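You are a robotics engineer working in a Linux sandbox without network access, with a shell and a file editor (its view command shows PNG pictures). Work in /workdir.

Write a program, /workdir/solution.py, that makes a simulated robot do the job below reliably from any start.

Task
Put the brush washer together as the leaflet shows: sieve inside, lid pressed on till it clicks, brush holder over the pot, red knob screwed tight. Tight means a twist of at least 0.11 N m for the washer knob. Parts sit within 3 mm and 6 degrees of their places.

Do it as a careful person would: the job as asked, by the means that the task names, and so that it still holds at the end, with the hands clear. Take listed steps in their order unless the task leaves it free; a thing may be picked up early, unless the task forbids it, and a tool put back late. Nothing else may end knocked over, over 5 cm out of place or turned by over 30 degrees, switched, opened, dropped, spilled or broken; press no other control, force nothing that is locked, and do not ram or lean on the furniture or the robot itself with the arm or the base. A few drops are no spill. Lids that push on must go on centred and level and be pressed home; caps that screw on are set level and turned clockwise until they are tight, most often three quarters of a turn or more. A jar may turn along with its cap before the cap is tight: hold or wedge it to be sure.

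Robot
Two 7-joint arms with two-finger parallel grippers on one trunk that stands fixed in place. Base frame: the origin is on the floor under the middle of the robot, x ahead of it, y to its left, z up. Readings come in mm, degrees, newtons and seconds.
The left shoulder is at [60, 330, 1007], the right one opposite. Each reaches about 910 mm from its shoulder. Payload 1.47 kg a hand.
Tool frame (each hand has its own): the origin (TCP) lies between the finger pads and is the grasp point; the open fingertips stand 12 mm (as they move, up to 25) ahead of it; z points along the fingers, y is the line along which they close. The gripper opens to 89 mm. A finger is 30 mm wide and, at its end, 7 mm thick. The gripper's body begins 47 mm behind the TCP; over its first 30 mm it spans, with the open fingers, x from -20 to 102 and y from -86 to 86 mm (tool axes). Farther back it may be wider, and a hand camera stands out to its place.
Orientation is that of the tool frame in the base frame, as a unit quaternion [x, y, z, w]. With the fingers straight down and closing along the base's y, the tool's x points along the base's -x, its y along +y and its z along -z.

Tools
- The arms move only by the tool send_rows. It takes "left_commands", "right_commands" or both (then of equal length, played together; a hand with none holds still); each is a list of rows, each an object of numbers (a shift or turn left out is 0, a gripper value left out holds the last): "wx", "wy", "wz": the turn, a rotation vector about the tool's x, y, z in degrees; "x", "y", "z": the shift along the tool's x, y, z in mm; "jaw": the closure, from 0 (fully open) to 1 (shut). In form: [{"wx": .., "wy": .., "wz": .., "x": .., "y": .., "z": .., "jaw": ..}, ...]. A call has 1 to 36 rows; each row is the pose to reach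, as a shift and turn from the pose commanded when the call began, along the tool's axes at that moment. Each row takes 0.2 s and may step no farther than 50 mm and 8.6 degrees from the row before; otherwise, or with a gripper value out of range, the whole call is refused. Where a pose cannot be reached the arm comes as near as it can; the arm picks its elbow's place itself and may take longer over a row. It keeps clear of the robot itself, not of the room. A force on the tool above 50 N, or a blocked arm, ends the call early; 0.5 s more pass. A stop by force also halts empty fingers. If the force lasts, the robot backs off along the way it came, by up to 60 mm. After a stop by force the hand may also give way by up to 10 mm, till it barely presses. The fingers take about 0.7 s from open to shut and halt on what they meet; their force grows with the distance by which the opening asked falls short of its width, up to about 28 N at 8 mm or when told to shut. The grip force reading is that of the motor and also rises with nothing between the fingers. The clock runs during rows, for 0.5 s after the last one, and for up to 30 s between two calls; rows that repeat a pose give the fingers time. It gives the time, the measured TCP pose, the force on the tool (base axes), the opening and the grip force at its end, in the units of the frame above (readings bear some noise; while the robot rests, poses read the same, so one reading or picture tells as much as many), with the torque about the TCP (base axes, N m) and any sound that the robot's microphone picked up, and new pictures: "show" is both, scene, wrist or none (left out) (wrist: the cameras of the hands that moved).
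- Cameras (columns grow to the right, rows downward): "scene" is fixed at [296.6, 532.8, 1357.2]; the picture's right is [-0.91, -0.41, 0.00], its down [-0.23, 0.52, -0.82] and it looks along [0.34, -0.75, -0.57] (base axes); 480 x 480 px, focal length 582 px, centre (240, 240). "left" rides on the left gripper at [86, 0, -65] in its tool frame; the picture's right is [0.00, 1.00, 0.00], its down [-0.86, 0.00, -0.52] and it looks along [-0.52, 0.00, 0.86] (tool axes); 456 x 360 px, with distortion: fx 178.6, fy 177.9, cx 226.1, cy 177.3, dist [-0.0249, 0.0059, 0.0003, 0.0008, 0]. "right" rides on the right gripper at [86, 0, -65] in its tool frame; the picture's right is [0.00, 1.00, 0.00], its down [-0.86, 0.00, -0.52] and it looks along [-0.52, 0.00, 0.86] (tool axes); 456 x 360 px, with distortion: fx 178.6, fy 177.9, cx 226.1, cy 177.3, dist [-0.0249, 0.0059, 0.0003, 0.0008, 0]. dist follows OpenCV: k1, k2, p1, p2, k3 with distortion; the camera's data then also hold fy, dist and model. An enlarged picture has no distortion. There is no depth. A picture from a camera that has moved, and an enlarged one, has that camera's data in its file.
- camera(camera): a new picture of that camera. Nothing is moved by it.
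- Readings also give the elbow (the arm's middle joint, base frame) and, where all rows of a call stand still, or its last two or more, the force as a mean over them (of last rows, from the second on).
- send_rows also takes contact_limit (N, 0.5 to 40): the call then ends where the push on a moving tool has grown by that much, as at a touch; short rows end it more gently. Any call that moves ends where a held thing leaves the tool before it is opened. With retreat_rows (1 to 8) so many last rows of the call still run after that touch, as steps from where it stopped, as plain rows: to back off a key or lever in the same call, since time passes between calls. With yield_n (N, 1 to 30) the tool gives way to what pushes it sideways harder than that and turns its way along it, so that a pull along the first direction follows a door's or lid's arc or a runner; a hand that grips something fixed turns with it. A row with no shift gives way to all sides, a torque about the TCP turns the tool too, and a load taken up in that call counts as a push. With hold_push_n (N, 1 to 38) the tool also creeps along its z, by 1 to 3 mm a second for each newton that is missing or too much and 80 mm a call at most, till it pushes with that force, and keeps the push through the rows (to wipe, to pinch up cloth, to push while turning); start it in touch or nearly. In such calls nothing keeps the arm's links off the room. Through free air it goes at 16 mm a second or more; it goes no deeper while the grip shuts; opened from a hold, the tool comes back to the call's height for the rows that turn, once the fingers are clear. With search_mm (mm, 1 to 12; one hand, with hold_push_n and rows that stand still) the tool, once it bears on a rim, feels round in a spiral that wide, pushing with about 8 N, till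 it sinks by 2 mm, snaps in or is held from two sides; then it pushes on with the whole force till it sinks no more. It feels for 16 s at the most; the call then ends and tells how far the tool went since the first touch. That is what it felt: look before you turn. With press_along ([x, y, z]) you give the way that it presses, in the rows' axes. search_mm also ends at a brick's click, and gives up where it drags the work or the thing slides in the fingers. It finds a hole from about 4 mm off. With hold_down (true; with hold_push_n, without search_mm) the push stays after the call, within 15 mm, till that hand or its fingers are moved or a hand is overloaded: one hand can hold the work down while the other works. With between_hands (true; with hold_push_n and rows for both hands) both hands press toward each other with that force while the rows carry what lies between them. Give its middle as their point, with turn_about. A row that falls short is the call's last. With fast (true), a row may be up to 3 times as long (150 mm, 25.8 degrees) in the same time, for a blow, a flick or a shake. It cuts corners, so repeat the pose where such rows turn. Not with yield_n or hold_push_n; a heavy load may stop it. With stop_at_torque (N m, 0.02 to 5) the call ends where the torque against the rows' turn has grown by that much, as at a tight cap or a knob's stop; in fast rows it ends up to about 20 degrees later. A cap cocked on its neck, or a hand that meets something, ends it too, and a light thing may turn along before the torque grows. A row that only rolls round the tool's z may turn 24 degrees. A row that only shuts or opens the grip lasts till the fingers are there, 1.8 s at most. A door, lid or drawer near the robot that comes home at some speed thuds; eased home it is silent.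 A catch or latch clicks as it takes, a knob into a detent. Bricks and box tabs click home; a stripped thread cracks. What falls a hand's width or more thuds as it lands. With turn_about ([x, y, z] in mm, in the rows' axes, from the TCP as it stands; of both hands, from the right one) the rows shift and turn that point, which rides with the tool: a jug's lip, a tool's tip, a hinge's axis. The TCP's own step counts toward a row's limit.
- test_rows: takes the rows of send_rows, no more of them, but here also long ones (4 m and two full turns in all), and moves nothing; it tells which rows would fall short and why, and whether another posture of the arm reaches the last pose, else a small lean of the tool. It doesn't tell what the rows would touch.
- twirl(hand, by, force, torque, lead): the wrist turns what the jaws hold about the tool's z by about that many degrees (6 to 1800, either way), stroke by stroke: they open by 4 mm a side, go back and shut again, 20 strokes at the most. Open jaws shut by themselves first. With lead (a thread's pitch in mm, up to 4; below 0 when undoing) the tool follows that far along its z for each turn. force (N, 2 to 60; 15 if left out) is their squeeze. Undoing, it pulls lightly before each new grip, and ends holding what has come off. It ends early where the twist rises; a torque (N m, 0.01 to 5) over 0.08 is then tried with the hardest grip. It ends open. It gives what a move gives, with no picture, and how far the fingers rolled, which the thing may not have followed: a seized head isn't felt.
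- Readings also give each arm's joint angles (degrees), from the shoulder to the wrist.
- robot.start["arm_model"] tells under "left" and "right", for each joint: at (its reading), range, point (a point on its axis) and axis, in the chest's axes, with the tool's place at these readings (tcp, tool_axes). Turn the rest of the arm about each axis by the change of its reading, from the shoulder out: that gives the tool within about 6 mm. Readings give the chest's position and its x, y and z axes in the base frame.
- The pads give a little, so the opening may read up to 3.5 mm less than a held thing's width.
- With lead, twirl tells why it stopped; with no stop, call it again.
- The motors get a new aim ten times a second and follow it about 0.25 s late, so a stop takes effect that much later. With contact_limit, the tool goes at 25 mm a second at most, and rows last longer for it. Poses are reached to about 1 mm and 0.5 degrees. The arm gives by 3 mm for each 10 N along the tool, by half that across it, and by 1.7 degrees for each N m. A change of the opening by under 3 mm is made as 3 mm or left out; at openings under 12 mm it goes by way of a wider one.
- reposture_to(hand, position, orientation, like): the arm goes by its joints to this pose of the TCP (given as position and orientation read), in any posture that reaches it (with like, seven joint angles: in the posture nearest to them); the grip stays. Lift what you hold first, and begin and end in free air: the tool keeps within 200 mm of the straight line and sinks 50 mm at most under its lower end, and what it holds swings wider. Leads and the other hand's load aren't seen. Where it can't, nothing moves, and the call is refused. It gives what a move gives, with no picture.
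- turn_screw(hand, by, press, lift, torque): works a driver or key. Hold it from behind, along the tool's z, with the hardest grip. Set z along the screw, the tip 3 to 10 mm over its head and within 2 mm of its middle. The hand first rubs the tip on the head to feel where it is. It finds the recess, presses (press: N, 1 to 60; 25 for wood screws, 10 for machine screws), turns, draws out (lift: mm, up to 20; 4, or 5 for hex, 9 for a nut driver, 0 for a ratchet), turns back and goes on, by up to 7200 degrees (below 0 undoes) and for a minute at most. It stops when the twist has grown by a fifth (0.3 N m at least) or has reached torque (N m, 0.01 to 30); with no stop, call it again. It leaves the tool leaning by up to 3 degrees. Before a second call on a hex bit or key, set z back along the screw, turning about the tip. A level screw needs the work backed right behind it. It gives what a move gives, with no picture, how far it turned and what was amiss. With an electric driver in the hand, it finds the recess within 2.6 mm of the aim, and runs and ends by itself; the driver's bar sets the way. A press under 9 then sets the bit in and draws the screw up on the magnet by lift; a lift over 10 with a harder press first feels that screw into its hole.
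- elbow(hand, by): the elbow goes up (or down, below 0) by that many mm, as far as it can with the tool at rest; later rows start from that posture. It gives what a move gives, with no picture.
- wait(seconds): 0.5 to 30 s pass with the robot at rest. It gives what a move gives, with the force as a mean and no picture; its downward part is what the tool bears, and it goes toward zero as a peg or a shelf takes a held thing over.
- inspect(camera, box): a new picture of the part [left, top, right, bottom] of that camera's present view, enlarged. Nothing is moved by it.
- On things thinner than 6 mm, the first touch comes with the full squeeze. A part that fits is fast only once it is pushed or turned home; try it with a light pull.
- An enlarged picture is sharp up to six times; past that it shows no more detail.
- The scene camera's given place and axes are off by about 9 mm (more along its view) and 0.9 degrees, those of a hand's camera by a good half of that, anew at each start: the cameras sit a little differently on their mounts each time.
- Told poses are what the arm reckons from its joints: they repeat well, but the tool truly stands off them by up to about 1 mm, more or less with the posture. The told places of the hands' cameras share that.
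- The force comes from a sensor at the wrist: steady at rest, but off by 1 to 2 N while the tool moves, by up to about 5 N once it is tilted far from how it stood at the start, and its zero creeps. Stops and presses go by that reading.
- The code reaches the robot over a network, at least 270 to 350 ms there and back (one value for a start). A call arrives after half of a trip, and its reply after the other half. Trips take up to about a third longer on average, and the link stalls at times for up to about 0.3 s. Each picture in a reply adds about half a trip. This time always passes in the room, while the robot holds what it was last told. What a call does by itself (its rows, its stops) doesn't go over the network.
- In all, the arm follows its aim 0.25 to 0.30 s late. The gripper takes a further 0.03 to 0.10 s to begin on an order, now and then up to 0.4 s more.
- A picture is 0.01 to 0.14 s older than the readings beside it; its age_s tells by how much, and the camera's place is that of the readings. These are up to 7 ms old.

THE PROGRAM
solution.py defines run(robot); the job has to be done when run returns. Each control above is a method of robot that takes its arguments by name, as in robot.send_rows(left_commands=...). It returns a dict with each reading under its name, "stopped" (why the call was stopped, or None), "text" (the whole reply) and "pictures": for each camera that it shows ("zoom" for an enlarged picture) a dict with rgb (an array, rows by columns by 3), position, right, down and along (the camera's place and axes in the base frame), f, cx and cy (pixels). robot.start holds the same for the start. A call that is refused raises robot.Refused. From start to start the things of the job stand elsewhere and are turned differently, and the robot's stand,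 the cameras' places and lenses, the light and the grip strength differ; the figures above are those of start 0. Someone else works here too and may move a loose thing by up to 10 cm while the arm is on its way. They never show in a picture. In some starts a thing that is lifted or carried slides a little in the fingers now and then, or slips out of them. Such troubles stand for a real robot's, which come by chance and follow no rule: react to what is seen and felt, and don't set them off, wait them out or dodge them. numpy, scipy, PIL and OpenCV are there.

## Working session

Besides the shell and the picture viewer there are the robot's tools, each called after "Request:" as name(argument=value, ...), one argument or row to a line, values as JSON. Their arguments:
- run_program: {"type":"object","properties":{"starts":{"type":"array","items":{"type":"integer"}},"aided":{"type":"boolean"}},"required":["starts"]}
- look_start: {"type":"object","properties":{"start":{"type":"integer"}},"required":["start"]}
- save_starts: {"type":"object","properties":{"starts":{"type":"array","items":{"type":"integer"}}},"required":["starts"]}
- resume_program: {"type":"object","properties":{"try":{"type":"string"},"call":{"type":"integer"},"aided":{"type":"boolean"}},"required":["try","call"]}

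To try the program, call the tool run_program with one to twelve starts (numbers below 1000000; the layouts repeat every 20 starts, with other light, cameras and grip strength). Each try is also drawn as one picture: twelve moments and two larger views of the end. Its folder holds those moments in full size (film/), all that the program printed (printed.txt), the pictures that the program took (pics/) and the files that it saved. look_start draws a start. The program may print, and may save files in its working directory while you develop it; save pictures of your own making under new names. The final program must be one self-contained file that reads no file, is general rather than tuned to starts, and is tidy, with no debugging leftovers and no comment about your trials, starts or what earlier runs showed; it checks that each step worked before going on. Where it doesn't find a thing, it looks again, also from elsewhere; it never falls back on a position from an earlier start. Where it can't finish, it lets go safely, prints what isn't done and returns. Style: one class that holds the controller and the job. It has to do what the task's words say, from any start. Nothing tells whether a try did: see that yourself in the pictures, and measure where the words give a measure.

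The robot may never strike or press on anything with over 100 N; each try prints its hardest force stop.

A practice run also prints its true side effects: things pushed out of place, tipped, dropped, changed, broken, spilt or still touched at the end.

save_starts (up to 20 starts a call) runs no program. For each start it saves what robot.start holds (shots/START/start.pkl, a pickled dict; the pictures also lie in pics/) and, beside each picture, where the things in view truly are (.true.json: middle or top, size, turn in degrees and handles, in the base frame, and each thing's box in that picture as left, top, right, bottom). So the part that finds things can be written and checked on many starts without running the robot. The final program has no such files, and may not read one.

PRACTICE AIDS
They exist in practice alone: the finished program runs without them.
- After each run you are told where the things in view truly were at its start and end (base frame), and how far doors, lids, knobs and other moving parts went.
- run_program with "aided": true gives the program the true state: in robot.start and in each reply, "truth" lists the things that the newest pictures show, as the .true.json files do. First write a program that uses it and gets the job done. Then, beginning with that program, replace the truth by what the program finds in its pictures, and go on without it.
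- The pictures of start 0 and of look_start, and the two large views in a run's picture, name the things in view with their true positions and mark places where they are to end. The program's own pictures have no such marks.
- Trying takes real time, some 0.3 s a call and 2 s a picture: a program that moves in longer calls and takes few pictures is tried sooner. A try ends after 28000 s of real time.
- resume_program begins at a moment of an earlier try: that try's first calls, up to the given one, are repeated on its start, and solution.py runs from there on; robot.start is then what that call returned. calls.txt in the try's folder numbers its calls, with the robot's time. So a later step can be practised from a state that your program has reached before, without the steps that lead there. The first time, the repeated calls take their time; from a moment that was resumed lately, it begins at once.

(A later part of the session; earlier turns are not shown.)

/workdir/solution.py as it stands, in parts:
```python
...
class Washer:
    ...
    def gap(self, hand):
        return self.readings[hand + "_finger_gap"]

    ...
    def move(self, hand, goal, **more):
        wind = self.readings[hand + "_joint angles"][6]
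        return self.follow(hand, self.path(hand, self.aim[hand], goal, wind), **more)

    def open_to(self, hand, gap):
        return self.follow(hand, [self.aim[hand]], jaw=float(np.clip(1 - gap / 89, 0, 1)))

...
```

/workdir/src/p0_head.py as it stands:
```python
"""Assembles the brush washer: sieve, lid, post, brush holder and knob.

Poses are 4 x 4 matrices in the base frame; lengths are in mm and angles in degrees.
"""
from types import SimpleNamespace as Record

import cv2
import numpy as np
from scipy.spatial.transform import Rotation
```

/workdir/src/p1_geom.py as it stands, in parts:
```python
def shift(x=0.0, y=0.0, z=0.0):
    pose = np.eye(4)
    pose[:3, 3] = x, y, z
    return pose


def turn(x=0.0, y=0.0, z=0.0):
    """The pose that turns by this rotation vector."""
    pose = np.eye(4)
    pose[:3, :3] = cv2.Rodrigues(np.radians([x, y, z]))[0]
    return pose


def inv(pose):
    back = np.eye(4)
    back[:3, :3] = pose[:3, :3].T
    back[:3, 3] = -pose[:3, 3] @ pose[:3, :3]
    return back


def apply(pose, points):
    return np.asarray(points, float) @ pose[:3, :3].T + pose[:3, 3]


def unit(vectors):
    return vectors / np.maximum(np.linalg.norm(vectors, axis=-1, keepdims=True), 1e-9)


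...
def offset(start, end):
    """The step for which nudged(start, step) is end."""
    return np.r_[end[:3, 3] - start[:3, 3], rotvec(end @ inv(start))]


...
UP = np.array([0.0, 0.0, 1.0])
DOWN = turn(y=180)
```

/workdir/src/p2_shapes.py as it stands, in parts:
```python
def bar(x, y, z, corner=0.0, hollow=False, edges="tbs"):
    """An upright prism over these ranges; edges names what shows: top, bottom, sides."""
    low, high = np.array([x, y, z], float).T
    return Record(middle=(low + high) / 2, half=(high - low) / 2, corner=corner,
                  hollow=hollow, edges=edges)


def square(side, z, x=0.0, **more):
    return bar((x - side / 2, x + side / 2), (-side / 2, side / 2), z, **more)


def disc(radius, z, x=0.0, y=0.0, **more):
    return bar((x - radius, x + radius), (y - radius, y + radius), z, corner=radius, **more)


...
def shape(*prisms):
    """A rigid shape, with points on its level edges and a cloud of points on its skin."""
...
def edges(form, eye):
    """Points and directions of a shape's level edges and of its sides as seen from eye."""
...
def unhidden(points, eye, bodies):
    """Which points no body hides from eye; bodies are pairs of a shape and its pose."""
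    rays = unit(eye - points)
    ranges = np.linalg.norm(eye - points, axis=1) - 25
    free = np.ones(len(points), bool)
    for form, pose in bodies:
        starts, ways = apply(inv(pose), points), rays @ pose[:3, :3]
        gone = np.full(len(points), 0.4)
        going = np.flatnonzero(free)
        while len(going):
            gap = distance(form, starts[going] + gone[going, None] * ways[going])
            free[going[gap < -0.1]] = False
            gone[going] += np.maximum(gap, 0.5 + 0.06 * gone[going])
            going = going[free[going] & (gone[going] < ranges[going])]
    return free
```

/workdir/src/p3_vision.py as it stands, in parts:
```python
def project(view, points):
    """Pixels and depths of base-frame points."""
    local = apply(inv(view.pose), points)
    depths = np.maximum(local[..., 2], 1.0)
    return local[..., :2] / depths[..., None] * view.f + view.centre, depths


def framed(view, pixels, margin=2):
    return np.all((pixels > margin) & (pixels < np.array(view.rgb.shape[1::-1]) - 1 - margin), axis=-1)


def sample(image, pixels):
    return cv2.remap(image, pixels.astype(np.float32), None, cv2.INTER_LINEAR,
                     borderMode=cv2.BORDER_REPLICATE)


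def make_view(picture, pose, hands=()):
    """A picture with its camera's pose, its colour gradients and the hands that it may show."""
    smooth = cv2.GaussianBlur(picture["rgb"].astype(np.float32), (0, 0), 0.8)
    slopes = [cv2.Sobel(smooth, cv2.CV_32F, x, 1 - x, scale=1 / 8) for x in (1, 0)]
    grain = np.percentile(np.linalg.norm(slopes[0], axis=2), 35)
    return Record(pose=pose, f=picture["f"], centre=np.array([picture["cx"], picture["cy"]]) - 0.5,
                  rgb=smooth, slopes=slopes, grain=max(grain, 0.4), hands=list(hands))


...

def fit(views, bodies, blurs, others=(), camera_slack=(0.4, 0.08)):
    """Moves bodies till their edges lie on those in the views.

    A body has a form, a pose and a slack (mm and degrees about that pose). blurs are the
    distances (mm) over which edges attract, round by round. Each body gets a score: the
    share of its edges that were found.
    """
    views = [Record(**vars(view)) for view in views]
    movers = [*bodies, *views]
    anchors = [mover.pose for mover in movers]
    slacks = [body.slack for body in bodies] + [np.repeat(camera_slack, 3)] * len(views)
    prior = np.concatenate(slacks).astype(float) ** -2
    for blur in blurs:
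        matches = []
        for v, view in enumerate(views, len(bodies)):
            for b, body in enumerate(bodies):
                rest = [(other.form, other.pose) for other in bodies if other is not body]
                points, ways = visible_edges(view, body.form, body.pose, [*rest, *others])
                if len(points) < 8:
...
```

```bash
cd /workdir/src && cat > p4_parts.py <<'EOF'


def ring(radius, z, count=8, x=0.0):
    angles = np.arange(count) * 2 * np.pi / count
    return np.c_[x + radius * np.cos(angles), radius * np.sin(angles), np.full(count, z)]


def hand_shape(gap):
    """The gripper, in its tool frame, at this opening."""
    tip = fingertip(gap)
    prisms = [bar((-22, 40), (-64, 64), (-77, -47)), bar((-40, 40), (-62, 62), (-250, -77), corner=25),
              bar((70, 103), (-17, 17), (-88, -48)), bar((40, 100), (-10, 10), (-160, -88)),
              bar((-66, -40), (-25, 25), (-145, -80))]
    for side in 1, -1:
        def span(inner, outer):
            return sorted((side * inner, side * outer))
        prisms += [bar((-15, 16), span(gap / 2, gap / 2 + 7), (tip - 18, tip)),
                   bar((-15, 16), span(gap / 2, gap / 2 + 13), (tip - 46, tip - 16)),
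                   bar((-18, 18), span(gap / 2 + 4, gap / 2 + 26), (tip - 58, tip - 34)),
                   bar((-18, 18), span(20, gap / 2 + 42), (-77, tip - 52))]
    return shape(*prisms)


def fingertip(gap):
    """How far the fingertips stand ahead of the TCP; the fingers swing on 55 mm links."""
    return np.sqrt(55 ** 2 - (gap / 2 - 8.5) ** 2) - 29.7


def open_fingers():
    """The outline of the wide open fingers that the hand's own camera sees."""
    lines = [((-14.11, 44.39, -22), 2, 29), ((-9, 44.42, 10.28), 0, 19), ((15.73, 46.6, 9.77), 1, 3.6),
             ((16.28, 51.33, -3), 2, 11), ((8.28, 58.31, -22), 2, 13)]
    form = shape(disc(1, (-60, -59), edges=""))
    for start, axis, length in lines:
        way = np.eye(3)[axis]
        line = start + np.linspace(0, length, max(4, int(length)))[:, None] * way
        form.points = np.vstack([form.points, line, line * (1, -1, 1)])
        form.ways = np.vstack([form.ways, np.tile(way, (2 * len(line), 1))])
    return form


POT_AXIS, SOCKET_AXIS, HOLDER_HOLE = -16.0, 54.1, 50.55

# Each thing in its own frame, standing on z = 0. period: the turn about z after which it looks
# the same (0 if round); colours: points where it shows a colour; rests: ways in which it may lie.
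THINGS = {
    "board": Record(
        form=shape(bar((-145, 145), (-100, 100), (0, 6), edges="t"),
                   bar((-145, 145), (93.2, 100), (6, 17.8), edges="t"),
                   bar((-116, -84), (24.2, 56), (6, 31), edges="ts")),
        period=360, rests=[np.eye(4)],
        colours={"brown": [(x, y, 6) for x in (-135, -45, 45, 135) for y in (-90, -5, 80)]}),
    "pot": Record(
        form=shape(bar((-72, 72), (-54, 54), (2.9, 7.4), corner=20.7, edges="tb"),
                   disc(44.86, (7.4, 78), x=POT_AXIS, edges="ts"),
                   disc(43.14, (10, 78), x=POT_AXIS, hollow=True, edges="t"),
                   square(21.65, (7.4, 47.85), x=SOCKET_AXIS, edges="ts"),
                   square(12.8, (8, 47.85), x=SOCKET_AXIS, hollow=True, edges="t")),
        period=360, rests=[np.eye(4)],
        colours={"blue": [(x, side * y, 7) for side in (1, -1)
                          for x, y in ((62, 36), (45, 44), (25, 45), (-58, 42))],
                 "dark": ring(6, 48, 3, SOCKET_AXIS)}),
    "sieve": Record(
        form=shape(disc(40.4, (0, 15.75), edges="t"), disc(2, (15.75, 70.5), edges="s"),
                   disc(6.76, (70.5, 87.1))),
        period=0, rests=[np.eye(4)],
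        colours={"grey": ring(27, 16, 6), "dark": ring(2, 82, 3)}),
    "lid": Record(
        form=shape(disc(49.05, (0, 11.5), edges="ts"), disc(26.04, (12.05, 29)),
                   disc(22.85, (0, 29), hollow=True, edges="t")),
        period=0, rests=[np.eye(4)],
        colours={"blue": ring(40, 12, 12)}),
    "post": Record(
        form=shape(square(11.55, (0.3, 139.5), corner=0.3), square(7.6, (139.5, 150.6), corner=0.2, edges="ts"),
                   disc(2.97, (150.6, 165.3), edges="s"), disc(2, (165.3, 166), edges="t")),
        period=90, rests=[shift(-83, 0, 6) @ turn(y=90)],
        colours={"grey": [(0, 0, z) for z in range(8, 150, 14)]}),
    "holder": Record(
        form=shape(bar((-61.5, 61.5), (-8.8, 8.8), (0, 11.8), edges="ts"),
                   square(9.35, (0, 11.8), x=HOLDER_HOLE, hollow=True, edges="t"),
                   bar((-58, 11), (-21, -8.8), (0, 11.5), edges="")),
        period=360, rests=[np.eye(4)],
        colours={"dark": [(x, 0, 11) for x in range(-55, 56, 10)]}),
    "knob": Record(
        form=shape(disc(13.2, (1, 12.8), edges="s"), disc(12.23, (0, 13.8), edges="t"),
                   disc(3.3, (0, 13.8), hollow=True, edges="t")),
        period=0, rests=[np.eye(4)],
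        colours={"red": ring(8, 12), "not red": ring(24, 8, 6)}),
}
EOF
cat > p5_search.py <<'EOF'


def colour_maps(view):
    """For each of COLOURS, how much every pixel has it; the bright tablecloth counts as white."""
    pixels = view.rgb.reshape(-1, 3)[::7]
    brightness = pixels.min(1)
    white = np.median(pixels[brightness >= np.percentile(brightness, 85)], axis=0)
    red, green, blue = np.moveaxis(view.rgb / white + 0.02, 2, 0)
    top, least = np.maximum(np.maximum(red, green), blue), np.minimum(np.minimum(red, green), blue)

    def ramp(value, off, on):
        return np.clip((value - off) / (on - off), 0, 1).astype(np.float32)

    redness, warmth, chroma = (red - green) / (red + green), (red - blue) / (red + blue), 1 - least / top
    return {"blue": ramp(warmth, -0.08, -0.2), "red": ramp(redness, 0.24, 0.34),
            "not red": ramp(redness, 0.34, 0.24),
            "brown": ramp(warmth, 0.08, 0.18) * ramp(redness, 0.38, 0.3),
            "dark": ramp(top, 0.6, 0.42) * ramp(top - least, 0.12, 0.06),
            "grey": ramp(chroma, 0.3, 0.18) * ramp(top, 0.25, 0.4)}


def open_pixels(view):
    """A map that is 1 where no hand is in the picture."""
    height, width = view.rgb.shape[:2]
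    pixels = np.stack(np.meshgrid(np.linspace(0, width, 57), np.linspace(0, height, 45)), 2).reshape(-1, 2)
    rays = unit(np.c_[(pixels - view.centre) / view.f, np.ones(len(pixels))])
    free = unhidden(apply(view.pose, 260 * rays), view.pose[:3, 3], view.hands)
    free = cv2.erode(free.reshape(45, 57).astype(np.float32), np.ones((3, 3), np.uint8))
    return cv2.resize(free, (width, height))


def level_maps(views, grid, height):
    """What the views show on a level plane: edges by their direction (0 to 7), and colours."""
    points = np.dstack([grid, np.full(grid.shape[:2], height)])
    sums, total = {}, 0.05
    for view in views:
        pixels = project(view, points)[0]
        weight = framed(view, pixels) * sample(view.open, pixels)
        flat = sample(view.rgb, pixels)
        along_x, along_y = (cv2.Sobel(flat, cv2.CV_32F, k, 1 - k, scale=1 / 8) for k in (0, 1))
        slopes = [np.linalg.norm(np.cos(a) * along_y - np.sin(a) * along_x, axis=2)
                  for a in np.arange(8) * np.pi / 8]
        maps = {name: sample(image, pixels) for name, image in view.colours.items()}
        for k in range(8):
            edge = np.maximum(slopes[k] - 2 * slopes[k - 4] - view.grain, 0)
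            edge = cv2.dilate((edge / (edge + 8 + 2 * view.grain)).astype(np.float32), np.ones((2, 2), np.uint8))
            maps[k] = cv2.blur(edge, (2, 2), anchor=(0, 0))
        sums = {key: sums.get(key, 0) + weight * image for key, image in maps.items()}
        total = total + weight
    return {key: np.pad((image / total).astype(np.float32), GRID_RIM) for key, image in sums.items()}


def candidates(views, thing, area, floor, count=4):
    """The poses in which a thing that rests on the floor fits the views best, with their scores."""
    for view in views:
        if not hasattr(view, "colours"):
            view.colours, view.open = colour_maps(view), open_pixels(view)
    grid = np.dstack(np.meshgrid(*(np.arange(*span, GRID_MM) for span in area), indexing="ij"))
    rows, columns = grid.shape[:2]
    levels, found = {}, []

    def mean_of(points, keys):
        total = np.zeros((rows, columns), np.float32)
        for point, key in zip(points, keys):
            level = 6 * round(point[2] / 6)
            if level not in levels:
                levels[level] = level_maps(views, grid, floor + level)
            i, j = np.round(point[:2] / GRID_MM).astype(int) + GRID_RIM
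            total += levels[level][key][i:i + rows, j:j + columns]
        return total / len(points)

    for rest in thing.rests:
        eye = apply(inv(rest), 1500 * UP)
        points, ways = edges(thing.form, eye)
        keep = unhidden(points, eye, [(thing.form, np.eye(4))]) & (np.abs(ways @ rest[2, :3]) < 0.5)
        points, ways = points[keep], ways[keep]
        keep = np.unique(np.round(points / 7), axis=0, return_index=True)[1]
        keep = keep[np.linspace(0, len(keep) - 1, min(len(keep), 70)).astype(int)]
        points, ways = points[keep], ways[keep]
        spots = np.vstack(list(thing.colours.values()))
        names = [name for name, group in thing.colours.items() for _ in group]
        step = np.degrees(4 / np.linalg.norm(apply(rest, points)[:, :2], axis=1).max())
        yaws = [0] if thing.period == 0 and abs(rest[2, 2]) > 0.99 else np.arange(0, 360, step)
        best, best_yaw = np.zeros((2, rows, columns), np.float32)
        for yaw in yaws:
            pose = turn(z=yaw) @ rest
            turned = ways @ pose[:3, :3].T
            bins = np.round(np.arctan2(turned[:, 1], turned[:, 0]) * 8 / np.pi).astype(int) % 8
            score = mean_of(apply(pose, points), bins) * mean_of(apply(pose, spots), names)
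            best_yaw[score > best] = yaw
            best = np.maximum(best, score)
        for _ in range(count):
            i, j = np.unravel_index(best.argmax(), best.shape)
            found.append((best[i, j], shift(*grid[i, j], floor) @ turn(z=best_yaw[i, j]) @ rest))
            best[max(i - 8, 0):i + 9, max(j - 8, 0):j + 9] = 0
    return sorted(found, key=lambda item: -item[0])[:count]
EOF
cat > p1b_const.py <<'EOF'

HANDS = {"left": 1, "right": -1}
CAMERA = shift(86, 0, -65) @ turn(z=90) @ turn(x=-31.1)
ROW_MM, ROW_DEGREES = 40, 8
STRAIGHTEST_ELBOW = 35
TABLE = 750.0
WORK_AREA = (240, 820), (-480, 440)
GRID_MM, GRID_RIM = 2.0, 95
EOF
cat > c0_init.py <<'EOF'


class Washer:
    """Drives the two arms and does the job."""

    def __init__(self, robot):
        self.robot = robot
        self.readings = dict(robot.start)
        self.chest = shift(*robot.start["chest position"])
        self.chest[:3, :3] = np.transpose(robot.start["chest axes"])
        self.aim = {hand: self.tool(hand) for hand in HANDS}
        self.mount = {hand: CAMERA for hand in HANDS}
        self.poses = {}

EOF
cat > c2_see.py <<'EOF'
    # ---- cameras ----

    def look(self, hand, points, margin=6.0):
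        """An enlarged view of these points and of so many mm round them, or None if out of sight."""
        lens = self.robot.start["pictures"][hand]
        camera = self.tool(hand) @ self.mount[hand]
        local = apply(inv(camera), points)
        local = local[local[:, 2] > 20]
        if not len(local):
            return None
        rays = np.clip(local[:, :2] / local[:, 2:], -1.5, 1.5)
        rays *= 1 + lens["dist"][0] * np.sum(rays ** 2, axis=1, keepdims=True)
        pixels = rays * lens["f"] + (lens["cx"], lens["cy"])
        size = np.array(lens["rgb"].shape[1::-1])
        rim = margin * lens["f"] / local[:, 2].min()
        low, high = np.clip(pixels.min(0) - rim, 0, size), np.clip(pixels.max(0) + rim, 0, size)
        if np.any(high - low < 2):
            return None
        half = size * np.clip(((high - low) / size).max(), 1 / 6, 1) / 2
        middle = np.clip((low + high) / 2, half, size - half)
        box = np.round(np.r_[middle - half, middle + half]).astype(int).tolist()
        picture = self.robot.inspect(camera=hand, box=box)["pictures"]["zoom"]
        return make_view(picture, camera, [(hand_shape(self.gap(h)), self.tool(h)) for h in HANDS])

    def calibrate(self, hand):
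        """Finds where the hand's camera truly sits, from how it sees the open fingers."""
        form = open_fingers()
        self.open_to(hand, 89)
        tool = self.tool(hand)
        view = self.look(hand, apply(tool, form.points), margin=14)
        view.hands, view.pose = [], CAMERA
        best = Record(score=-1)
        for depth in range(-24, 25, 6):
            for right, down in [(0, 0), (5, 0), (-5, 0), (0, 5), (0, -5)]:
                view.pose, view.slack = CAMERA @ shift(right, down, depth), (8, 0.4)
                fingers = Record(form=form, pose=np.eye(4), slack=[1e-3] * 6)
                fingers.camera = fit([view], [fingers], (3, 2, 1.2, 0.6, 0.3, 0.2, 0.1))[0].pose
                best = max(best, fingers, key=lambda trial: trial.score)
        if best.score < 0.8:
            return False
        self.mount[hand] = best.camera
        return True

EOF
python3 - <<'EOF'
s=open('/workdir/src/p3_vision.py').read()
s=s.replace("def fit(views, bodies, blurs, others=(), camera_slack=(0.4, 0.08)):","def fit(views, bodies, blurs, others=()):")
s=s.replace("[np.repeat(camera_slack, 3)] * len(views)","[np.repeat(view.slack, 3) for view in views]")
s=s.replace("grain=max(grain, 0.4), hands=list(hands))","grain=max(grain, 0.4), hands=list(hands), slack=(0.4, 0.08))")
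open('/workdir/src/p3_vision.py','w').write(s)
s=open('/workdir/src/p2_shapes.py').read()
s=s.replace("axis=1) - 25","axis=1) - 45")
open('/workdir/src/p2_shapes.py','w').write(s)
EOF
cat > ../exp3.py <<'EOF'

def run(robot):
    import pickle
    w=Washer(robot); out={}
    for h,s in HANDS.items():
        w.move(h,shift(0,0,max(0,1060-w.aim[h][2,3]))@w.aim[h])
        w.move(h,shift(450,s*200-20,1080)@turn(z=s*5)@DOWN)
    for h,s in HANDS.items():
        ok=w.calibrate(h); out[h]=(ok,w.mount[h]); print(h,ok,np.round(offset(np.eye(4),inv(CAMERA)@w.mount[h]),1))
    V=[]
    for h in HANDS:
        for ys in((-430,20),(-60,390)):
            v=w.look(h,[(x,y,TABLE) for x in(290,770) for y in ys],0); v.rgb=v.rgb.astype(np.float16); v.slopes=None; V.append(v)
    pickle.dump((V,out,robot.start.get('truth')),open('survey.pkl','wb'))
EOF
cat > ../mk.sh <<'EOF'
#!/bin/bash
cd /workdir; cat src/p0_head.py src/p1_geom.py src/p1b_const.py src/p[2-9]_*.py src/c[0-9]_*.py "$@" > solution.py; python3 -c "import solution"
EOF
chmod +x ../mk.sh; ../mk.sh exp3.py
```

```text
(no output)
```

Request:
run_program(
  starts=[1,2,5,6,8,10,15,17,19],
  aided=true,
)

```text
start 1: the program ran to its end; ended at 12 s after 12 calls; force stops 0; side effects: none; picture: runs/007_start1/film.png
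truly, at the start (base frame, mm): brush washer pot middle [458.0, -201.0, 789.0], turned 3.0 degrees; washer sieve middle [459.0, 77.0, 800.0], turned -87.0 degrees; washer post middle [457.0, 165.0, 839.0], turned -87.0 degrees; brush holder middle [339.0, 154.0, 762.0], turned -78.0 degrees; splash lid middle [391.0, -31.0, 770.0], turned -87.0 degrees; washer knob middle [387.0, 214.0, 760.0], turned -169.0 degrees; brush washer leaflet middle [664.0, -180.0, 883.0], turned -95.0 degrees; washer parts board middle [421.0, 63.0, 765.0], turned -87.0 degrees; wide 26 mm flat paintbrush middle [594.0, 180.0, 756.0], turned 87.0 degrees; 6 mm round paintbrush middle [643.0, 205.0, 754.0], turned 89.0 degrees
truly, at the end (base frame, mm): brush washer pot middle [458.0, -201.0, 789.0], turned 3.0 degrees; washer sieve middle [459.0, 77.0, 800.0], turned -87.0 degrees; washer post middle [457.0, 165.0, 839.0], turned -87.0 degrees; brush holder middle [339.0, 154.0, 762.0], turned -78.0 degrees; splash lid middle [391.0, -31.0, 770.0], turned -87.0 degrees; washer knob middle [387.0, 214.0, 760.0], turned -169.0 degrees; brush washer leaflet middle [664.0, -180.0, 883.0], turned -95.0 degrees; washer parts board middle [421.0, 63.0, 765.0], turned -87.0 degrees; wide 26 mm flat paintbrush middle [594.0, 180.0, 756.0], turned 87.0 degrees; 6 mm round paintbrush middle [643.0, 205.0, 754.0], turned 89.0 degrees; plastic cup middle [734.0, 139.0, 786.0], turned -120.0 degrees; eraser middle [720.0, 270.0, 756.0], turned -20.0 degrees; pencil middle [663.0, 371.0, 753.0], turned -22.0 degrees; water mister trigger middle [820.0, 10.0, 930.0], turned to -0.0 degrees (shut 0.0, open 20.0)
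truly, parts that move: water mister trigger turns from 0 (shut) to 20 (open) degrees: -0 at the start, -0 to -0 on the way, -0 at the end
left True [-0.2 -0.3  7.2 -0.   0.1  0.2]
right True [ 2.7  5.7  5.2  0.   0.1 -0.1]

start 2: the program ran to its end; ended at 11 s after 12 calls; force stops 0; side effects: none; picture: runs/007_start2/film.png
truly, at the start (base frame, mm): brush washer pot middle [454.0, -223.0, 789.0], turned 92.0 degrees; washer sieve middle [478.0, 92.0, 800.0], turned -90.0 degrees; washer post middle [480.0, 180.0, 839.0], turned -90.0 degrees; brush holder middle [371.0, 195.0, 762.0], turned -144.0 degrees; splash lid middle [405.0, -12.0, 770.0], turned -90.0 degrees; washer knob middle [493.0, -38.0, 763.0], turned -125.0 degrees; washer parts board middle [440.0, 80.0, 765.0], turned -90.0 degrees; wide 26 mm flat paintbrush middle [594.0, 180.0, 756.0], turned 87.0 degrees; 6 mm round paintbrush middle [643.0, 205.0, 754.0], turned 89.0 degrees; plastic cup middle [734.0, 139.0, 786.0], turned -120.0 degrees; water mister trigger middle [820.0, 10.0, 930.0], turned to -0.0 degrees (shut 0.0, open 20.0); brush washer leaflet middle [671.0, -184.0, 883.0], turned -92.0 degrees; eraser middle [720.0, 270.0, 756.0], turned -20.0 degrees; water mister middle [820.0, -20.0, 862.0], turned -90.0 degrees; pencil middle [663.0, 371.0, 753.0], turned -22.0 degrees
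truly, at the end (base frame, mm): brush washer pot middle [454.0, -223.0, 789.0], turned 92.0 degrees; washer sieve middle [478.0, 92.0, 800.0], turned -90.0 degrees; washer post middle [480.0, 180.0, 839.0], turned -90.0 degrees; brush holder middle [371.0, 195.0, 762.0], turned -144.0 degrees; splash lid middle [405.0, -12.0, 770.0], turned -90.0 degrees; washer knob middle [493.0, -38.0, 763.0], turned -125.0 degrees; brush washer leaflet middle [671.0, -184.0, 883.0], turned -92.0 degrees; washer parts board middle [440.0, 80.0, 765.0], turned -90.0 degrees; wide 26 mm flat paintbrush middle [594.0, 180.0, 756.0], turned 87.0 degrees; 6 mm round paintbrush middle [643.0, 205.0, 754.0], turned 89.0 degrees; plastic cup middle [734.0, 139.0, 786.0], turned -120.0 degrees; eraser middle [720.0, 270.0, 756.0], turned -20.0 degrees; pencil middle [663.0, 371.0, 753.0], turned -22.0 degrees; water mister trigger middle [820.0, 10.0, 930.0], turned to -0.0 degrees (shut 0.0, open 20.0)
truly, parts that move: water mister trigger turns from 0 (shut) to 20 (open) degrees: -0 at the start, -0 to -0 on the way, -0 at the end
left True [  0.6   0.2 -12.8   0.   -0.1  -0.4]
right True [-1.8  1.1  1.2 -0.2  0.1  0.5]

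start 5: the program ran to its end; ended at 12 s after 12 calls; force stops 0; side effects: none; picture: runs/007_start5/film.png
truly, at the start (base frame, mm): brush washer pot middle [541.0, -283.0, 789.0], turned 109.0 degrees; washer sieve middle [480.0, 85.0, 800.0], turned 23.0 degrees; washer post middle [586.0, 139.0, 839.0], turned -90.0 degrees; brush holder middle [576.0, 181.0, 762.0], turned -179.0 degrees; splash lid middle [484.0, -76.0, 770.0], turned -144.0 degrees; washer knob middle [593.0, -103.0, 763.0], turned -83.0 degrees; washer parts board middle [546.0, 39.0, 765.0], turned -90.0 degrees; wide 26 mm flat paintbrush middle [694.0, 130.0, 756.0], turned 87.0 degrees; 6 mm round paintbrush middle [743.0, 155.0, 754.0], turned 89.0 degrees; plastic cup middle [834.0, 89.0, 786.0], turned -120.0 degrees
truly, at the end (base frame, mm): brush washer pot middle [541.0, -283.0, 789.0], turned 109.0 degrees; washer sieve middle [480.0, 85.0, 800.0], turned 23.0 degrees; washer post middle [586.0, 139.0, 839.0], turned -90.0 degrees; brush holder middle [576.0, 181.0, 762.0], turned -179.0 degrees; splash lid middle [484.0, -76.0, 770.0], turned -144.0 degrees; washer knob middle [593.0, -103.0, 763.0], turned -83.0 degrees; washer parts board middle [546.0, 39.0, 765.0], turned -90.0 degrees; brush washer leaflet middle [764.0, -223.0, 883.0], turned -91.0 degrees; wide 26 mm flat paintbrush middle [694.0, 130.0, 756.0], turned 87.0 degrees; 6 mm round paintbrush middle [743.0, 155.0, 754.0], turned 89.0 degrees
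left True [-4.3 -7.8 -8.3 -0.1 -0.  -0.2]
right True [ 1.9 -1.  -4.8 -0.1 -0.2  0.1]

start 6: the program ran to its end; ended at 13 s after 12 calls; force stops 0; side effects: none; picture: runs/007_start6/film.png
truly, at the start (base frame, mm): brush washer pot middle [572.0, -243.0, 789.0], turned -167.0 degrees; washer sieve middle [609.0, 37.0, 800.0], turned -90.0 degrees; washer post middle [610.0, 125.0, 839.0], turned -90.0 degrees; brush holder middle [483.0, 168.0, 762.0], turned -112.0 degrees; splash lid middle [482.0, -91.0, 769.0], turned 166.0 degrees; washer knob middle [613.0, -35.0, 763.0], turned 115.0 degrees; washer parts board middle [571.0, 25.0, 765.0], turned -90.0 degrees; wide 26 mm flat paintbrush middle [744.0, 130.0, 756.0], turned 87.0 degrees; 6 mm round paintbrush middle [793.0, 155.0, 754.0], turned 89.0 degrees
truly, at the end (base frame, mm): brush washer pot middle [572.0, -243.0, 789.0], turned -167.0 degrees; washer sieve middle [609.0, 37.0, 800.0], turned -90.0 degrees; washer post middle [610.0, 125.0, 839.0], turned -90.0 degrees; brush holder middle [483.0, 168.0, 762.0], turned -112.0 degrees; splash lid middle [482.0, -91.0, 769.0], turned 166.0 degrees; washer knob middle [613.0, -35.0, 763.0], turned 115.0 degrees; washer parts board middle [571.0, 25.0, 765.0], turned -90.0 degrees; brush washer leaflet middle [808.0, -207.0, 883.0], turned -94.0 degrees; wide 26 mm flat paintbrush middle [744.0, 130.0, 756.0], turned 87.0 degrees
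left True [ 1.8 -3.3 -2.5 -0.1 -0.4 -0.2]
right True [ 0.1  1.5 12.6  0.2 -0.1 -0.2]

start 8: the program ran to its end; ended at 13 s after 12 calls; force stops 0; side effects: none; picture: runs/007_start8/film.png
truly, at the start (base frame, mm): brush washer pot middle [520.0, -184.0, 789.0], turned -179.0 degrees; washer sieve middle [571.0, 148.0, 800.0], turned -96.0 degrees; washer post middle [582.0, 235.0, 839.0], turned -96.0 degrees; brush holder middle [432.0, 193.0, 761.0], turned -85.0 degrees; splash lid middle [476.0, 4.0, 770.0], turned 87.0 degrees; washer knob middle [584.0, 74.0, 763.0], turned 107.0 degrees; washer parts board middle [532.0, 140.0, 765.0], turned -96.0 degrees; wide 26 mm flat paintbrush middle [694.0, 230.0, 756.0], turned 87.0 degrees; 6 mm round paintbrush middle [743.0, 255.0, 754.0], turned 89.0 degrees; brush washer leaflet middle [771.0, -142.0, 883.0], turned -89.0 degrees
truly, at the end (base frame, mm): brush washer pot middle [520.0, -184.0, 789.0], turned -179.0 degrees; washer sieve middle [571.0, 148.0, 800.0], turned -96.0 degrees; washer post middle [582.0, 235.0, 839.0], turned -96.0 degrees; brush holder middle [432.0, 193.0, 761.0], turned -85.0 degrees; splash lid middle [476.0, 4.0, 770.0], turned 87.0 degrees; washer knob middle [584.0, 74.0, 763.0], turned 107.0 degrees; washer parts board middle [532.0, 140.0, 765.0], turned -96.0 degrees; brush washer leaflet middle [771.0, -142.0, 883.0], turned -89.0 degrees; wide 26 mm flat paintbrush middle [694.0, 230.0, 756.0], turned 87.0 degrees; 6 mm round paintbrush middle [743.0, 255.0, 754.0], turned 89.0 degrees
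left True [-1.2 -1.   5.5 -0.1  0.1  0.2]
right True [ 1.1  0.4  3.6  0.3  0.2 -0.1]

start 10: the program ran to its end; ended at 23 s after 14 calls; force stops 0; side effects: none; picture: runs/007_start10/film.png
truly, at the start (base frame, mm): brush washer pot middle [532.0, -174.0, 789.0], turned -57.0 degrees; washer sieve middle [578.0, 142.0, 800.0], turned -90.0 degrees; washer post middle [580.0, 230.0, 839.0], turned -90.0 degrees; brush holder middle [482.0, 235.0, 762.0], turned -61.0 degrees; splash lid middle [446.0, 72.0, 770.0], turned -113.0 degrees; washer knob middle [618.0, -13.0, 763.0], turned -20.0 degrees; jar lid middle [710.0, 725.0, 809.0], turned -16.0 degrees; ochre paint jar middle [710.0, 725.0, 781.0], turned -16.0 degrees; plastic plate middle [770.0, 550.0, 756.0], turned -90.0 degrees; brush washer leaflet middle [769.0, -155.0, 883.0], turned -89.0 degrees
truly, at the end (base frame, mm): brush washer pot middle [532.0, -174.0, 789.0], turned -57.0 degrees; washer sieve middle [578.0, 142.0, 800.0], turned -90.0 degrees; washer post middle [580.0, 230.0, 839.0], turned -90.0 degrees; brush holder middle [482.0, 235.0, 762.0], turned -61.0 degrees; splash lid middle [446.0, 72.0, 770.0], turned -113.0 degrees; washer knob middle [618.0, -13.0, 763.0], turned -20.0 degrees; washer parts board middle [540.0, 130.0, 765.0], turned -90.0 degrees; brush washer leaflet middle [769.0, -155.0, 883.0], turned -89.0 degrees; wide 26 mm flat paintbrush middle [694.0, 230.0, 756.0], turned 87.0 degrees; 6 mm round paintbrush middle [743.0, 255.0, 754.0], turned 89.0 degrees
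left True [  1.   -0.1 -12.4   0.   -0.    0.1]
right True [-0.3  3.5 -3.3 -0.1  0.1  0.5]

start 15: the program ran to its end; ended at 12 s after 12 calls; force stops 0; side effects: none; picture: runs/007_start15/film.png
truly, at the start (base frame, mm): brush washer pot middle [625.0, -274.0, 789.0], turned -60.0 degrees; washer sieve middle [678.0, 42.0, 800.0], turned -90.0 degrees; washer post middle [680.0, 130.0, 839.0], turned -90.0 degrees; brush holder middle [567.0, 138.0, 762.0], turned -170.0 degrees; splash lid middle [552.0, 10.0, 770.0], turned 29.0 degrees; washer knob middle [714.0, 157.0, 763.0], turned -12.0 degrees; washer parts board middle [640.0, 30.0, 765.0], turned -90.0 degrees; wide 26 mm flat paintbrush middle [794.0, 130.0, 756.0], turned 87.0 degrees
truly, at the end (base frame, mm): brush washer pot middle [625.0, -274.0, 789.0], turned -60.0 degrees; washer sieve middle [678.0, 42.0, 800.0], turned -90.0 degrees; washer post middle [680.0, 130.0, 839.0], turned -90.0 degrees; brush holder middle [567.0, 138.0, 762.0], turned -170.0 degrees; splash lid middle [552.0, 10.0, 770.0], turned 29.0 degrees; washer knob middle [714.0, 157.0, 763.0], turned -12.0 degrees; washer parts board middle [640.0, 30.0, 765.0], turned -90.0 degrees
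left True [ 4.2 -3.2 -3.3  0.1  0.1  0.3]
right True [ 3.3 -3.4 11.5 -0.1  0.1  0.5]

start 17: the program ran to its end; ended at 13 s after 12 calls; force stops 0; side effects: none; picture: runs/007_start17/film.png
truly, at the start (base frame, mm): brush washer pot middle [638.0, -140.0, 789.0], turned 122.0 degrees; washer sieve middle [674.0, 133.0, 800.0], turned -94.0 degrees; washer post middle [681.0, 220.0, 839.0], turned -94.0 degrees; brush holder middle [539.0, 217.0, 762.0], turned 81.0 degrees; splash lid middle [594.0, 34.0, 770.0], turned -94.0 degrees; washer knob middle [690.0, -6.0, 763.0], turned 67.0 degrees; washer parts board middle [635.0, 123.0, 765.0], turned -94.0 degrees; wide 26 mm flat paintbrush middle [794.0, 230.0, 756.0], turned 87.0 degrees; 6 mm round paintbrush middle [843.0, 255.0, 754.0], turned 89.0 degrees
truly, at the end (base frame, mm): brush washer pot middle [638.0, -140.0, 789.0], turned 122.0 degrees; washer sieve middle [674.0, 133.0, 800.0], turned -94.0 degrees; washer post middle [681.0, 220.0, 839.0], turned -94.0 degrees; brush holder middle [539.0, 217.0, 762.0], turned 81.0 degrees; splash lid middle [594.0, 34.0, 770.0], turned -94.0 degrees; washer knob middle [690.0, -6.0, 763.0], turned 67.0 degrees; washer parts board middle [635.0, 123.0, 765.0], turned -94.0 degrees
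left True [-4.9 -5.3 -5.9  0.   0.   0.1]
right True [-0.2  0.6 -4.8 -0.1  0.1  0.1]

start 19: the program ran to its end; ended at 12 s after 12 calls; force stops 0; side effects: none; picture: runs/007_start19/film.png
truly, at the start (base frame, mm): brush washer pot middle [417.0, -177.0, 789.0], turned -179.0 degrees; washer sieve middle [471.0, 128.0, 800.0], turned -89.0 degrees; washer post middle [471.0, 216.0, 839.0], turned -89.0 degrees; brush holder middle [388.0, 273.0, 760.0], turned 149.0 degrees; splash lid middle [393.0, -3.0, 770.0], turned -130.0 degrees; washer knob middle [376.0, 166.0, 763.0], turned -71.0 degrees; brush washer leaflet middle [658.0, -166.0, 883.0], turned -91.0 degrees; washer parts board middle [433.0, 115.0, 765.0], turned -89.0 degrees; wide 26 mm flat paintbrush middle [594.0, 230.0, 756.0], turned 87.0 degrees
truly, at the end (base frame, mm): brush washer pot middle [417.0, -177.0, 789.0], turned -179.0 degrees; washer sieve middle [471.0, 128.0, 800.0], turned -89.0 degrees; washer post middle [471.0, 216.0, 839.0], turned -89.0 degrees; brush holder middle [388.0, 273.0, 760.0], turned 149.0 degrees; splash lid middle [393.0, -3.0, 770.0], turned -130.0 degrees; washer knob middle [376.0, 166.0, 763.0], turned -71.0 degrees; brush washer leaflet middle [658.0, -166.0, 883.0], turned -91.0 degrees; washer parts board middle [433.0, 115.0, 765.0], turned -89.0 degrees; wide 26 mm flat paintbrush middle [594.0, 230.0, 756.0], turned 87.0 degrees; 6 mm round paintbrush middle [643.0, 255.0, 754.0], turned 89.0 degrees; plastic cup middle [734.0, 189.0, 786.0], turned -120.0 degrees; water mister trigger middle [820.0, 60.0, 930.0], turned to -0.0 degrees (shut 0.0, open 20.0); eraser middle [720.0, 320.0, 756.0], turned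 -20.0 degrees
truly, parts that move: water mister trigger turns from 0 (shut) to 20 (open) degrees: -0 at the start, -0 to -0 on the way, -0 at the end
left True [-1.6  1.  13.6  0.   0.1  0.4]
right True [-0.8  3.4 14.6  0.1 -0.2 -0.2]
```

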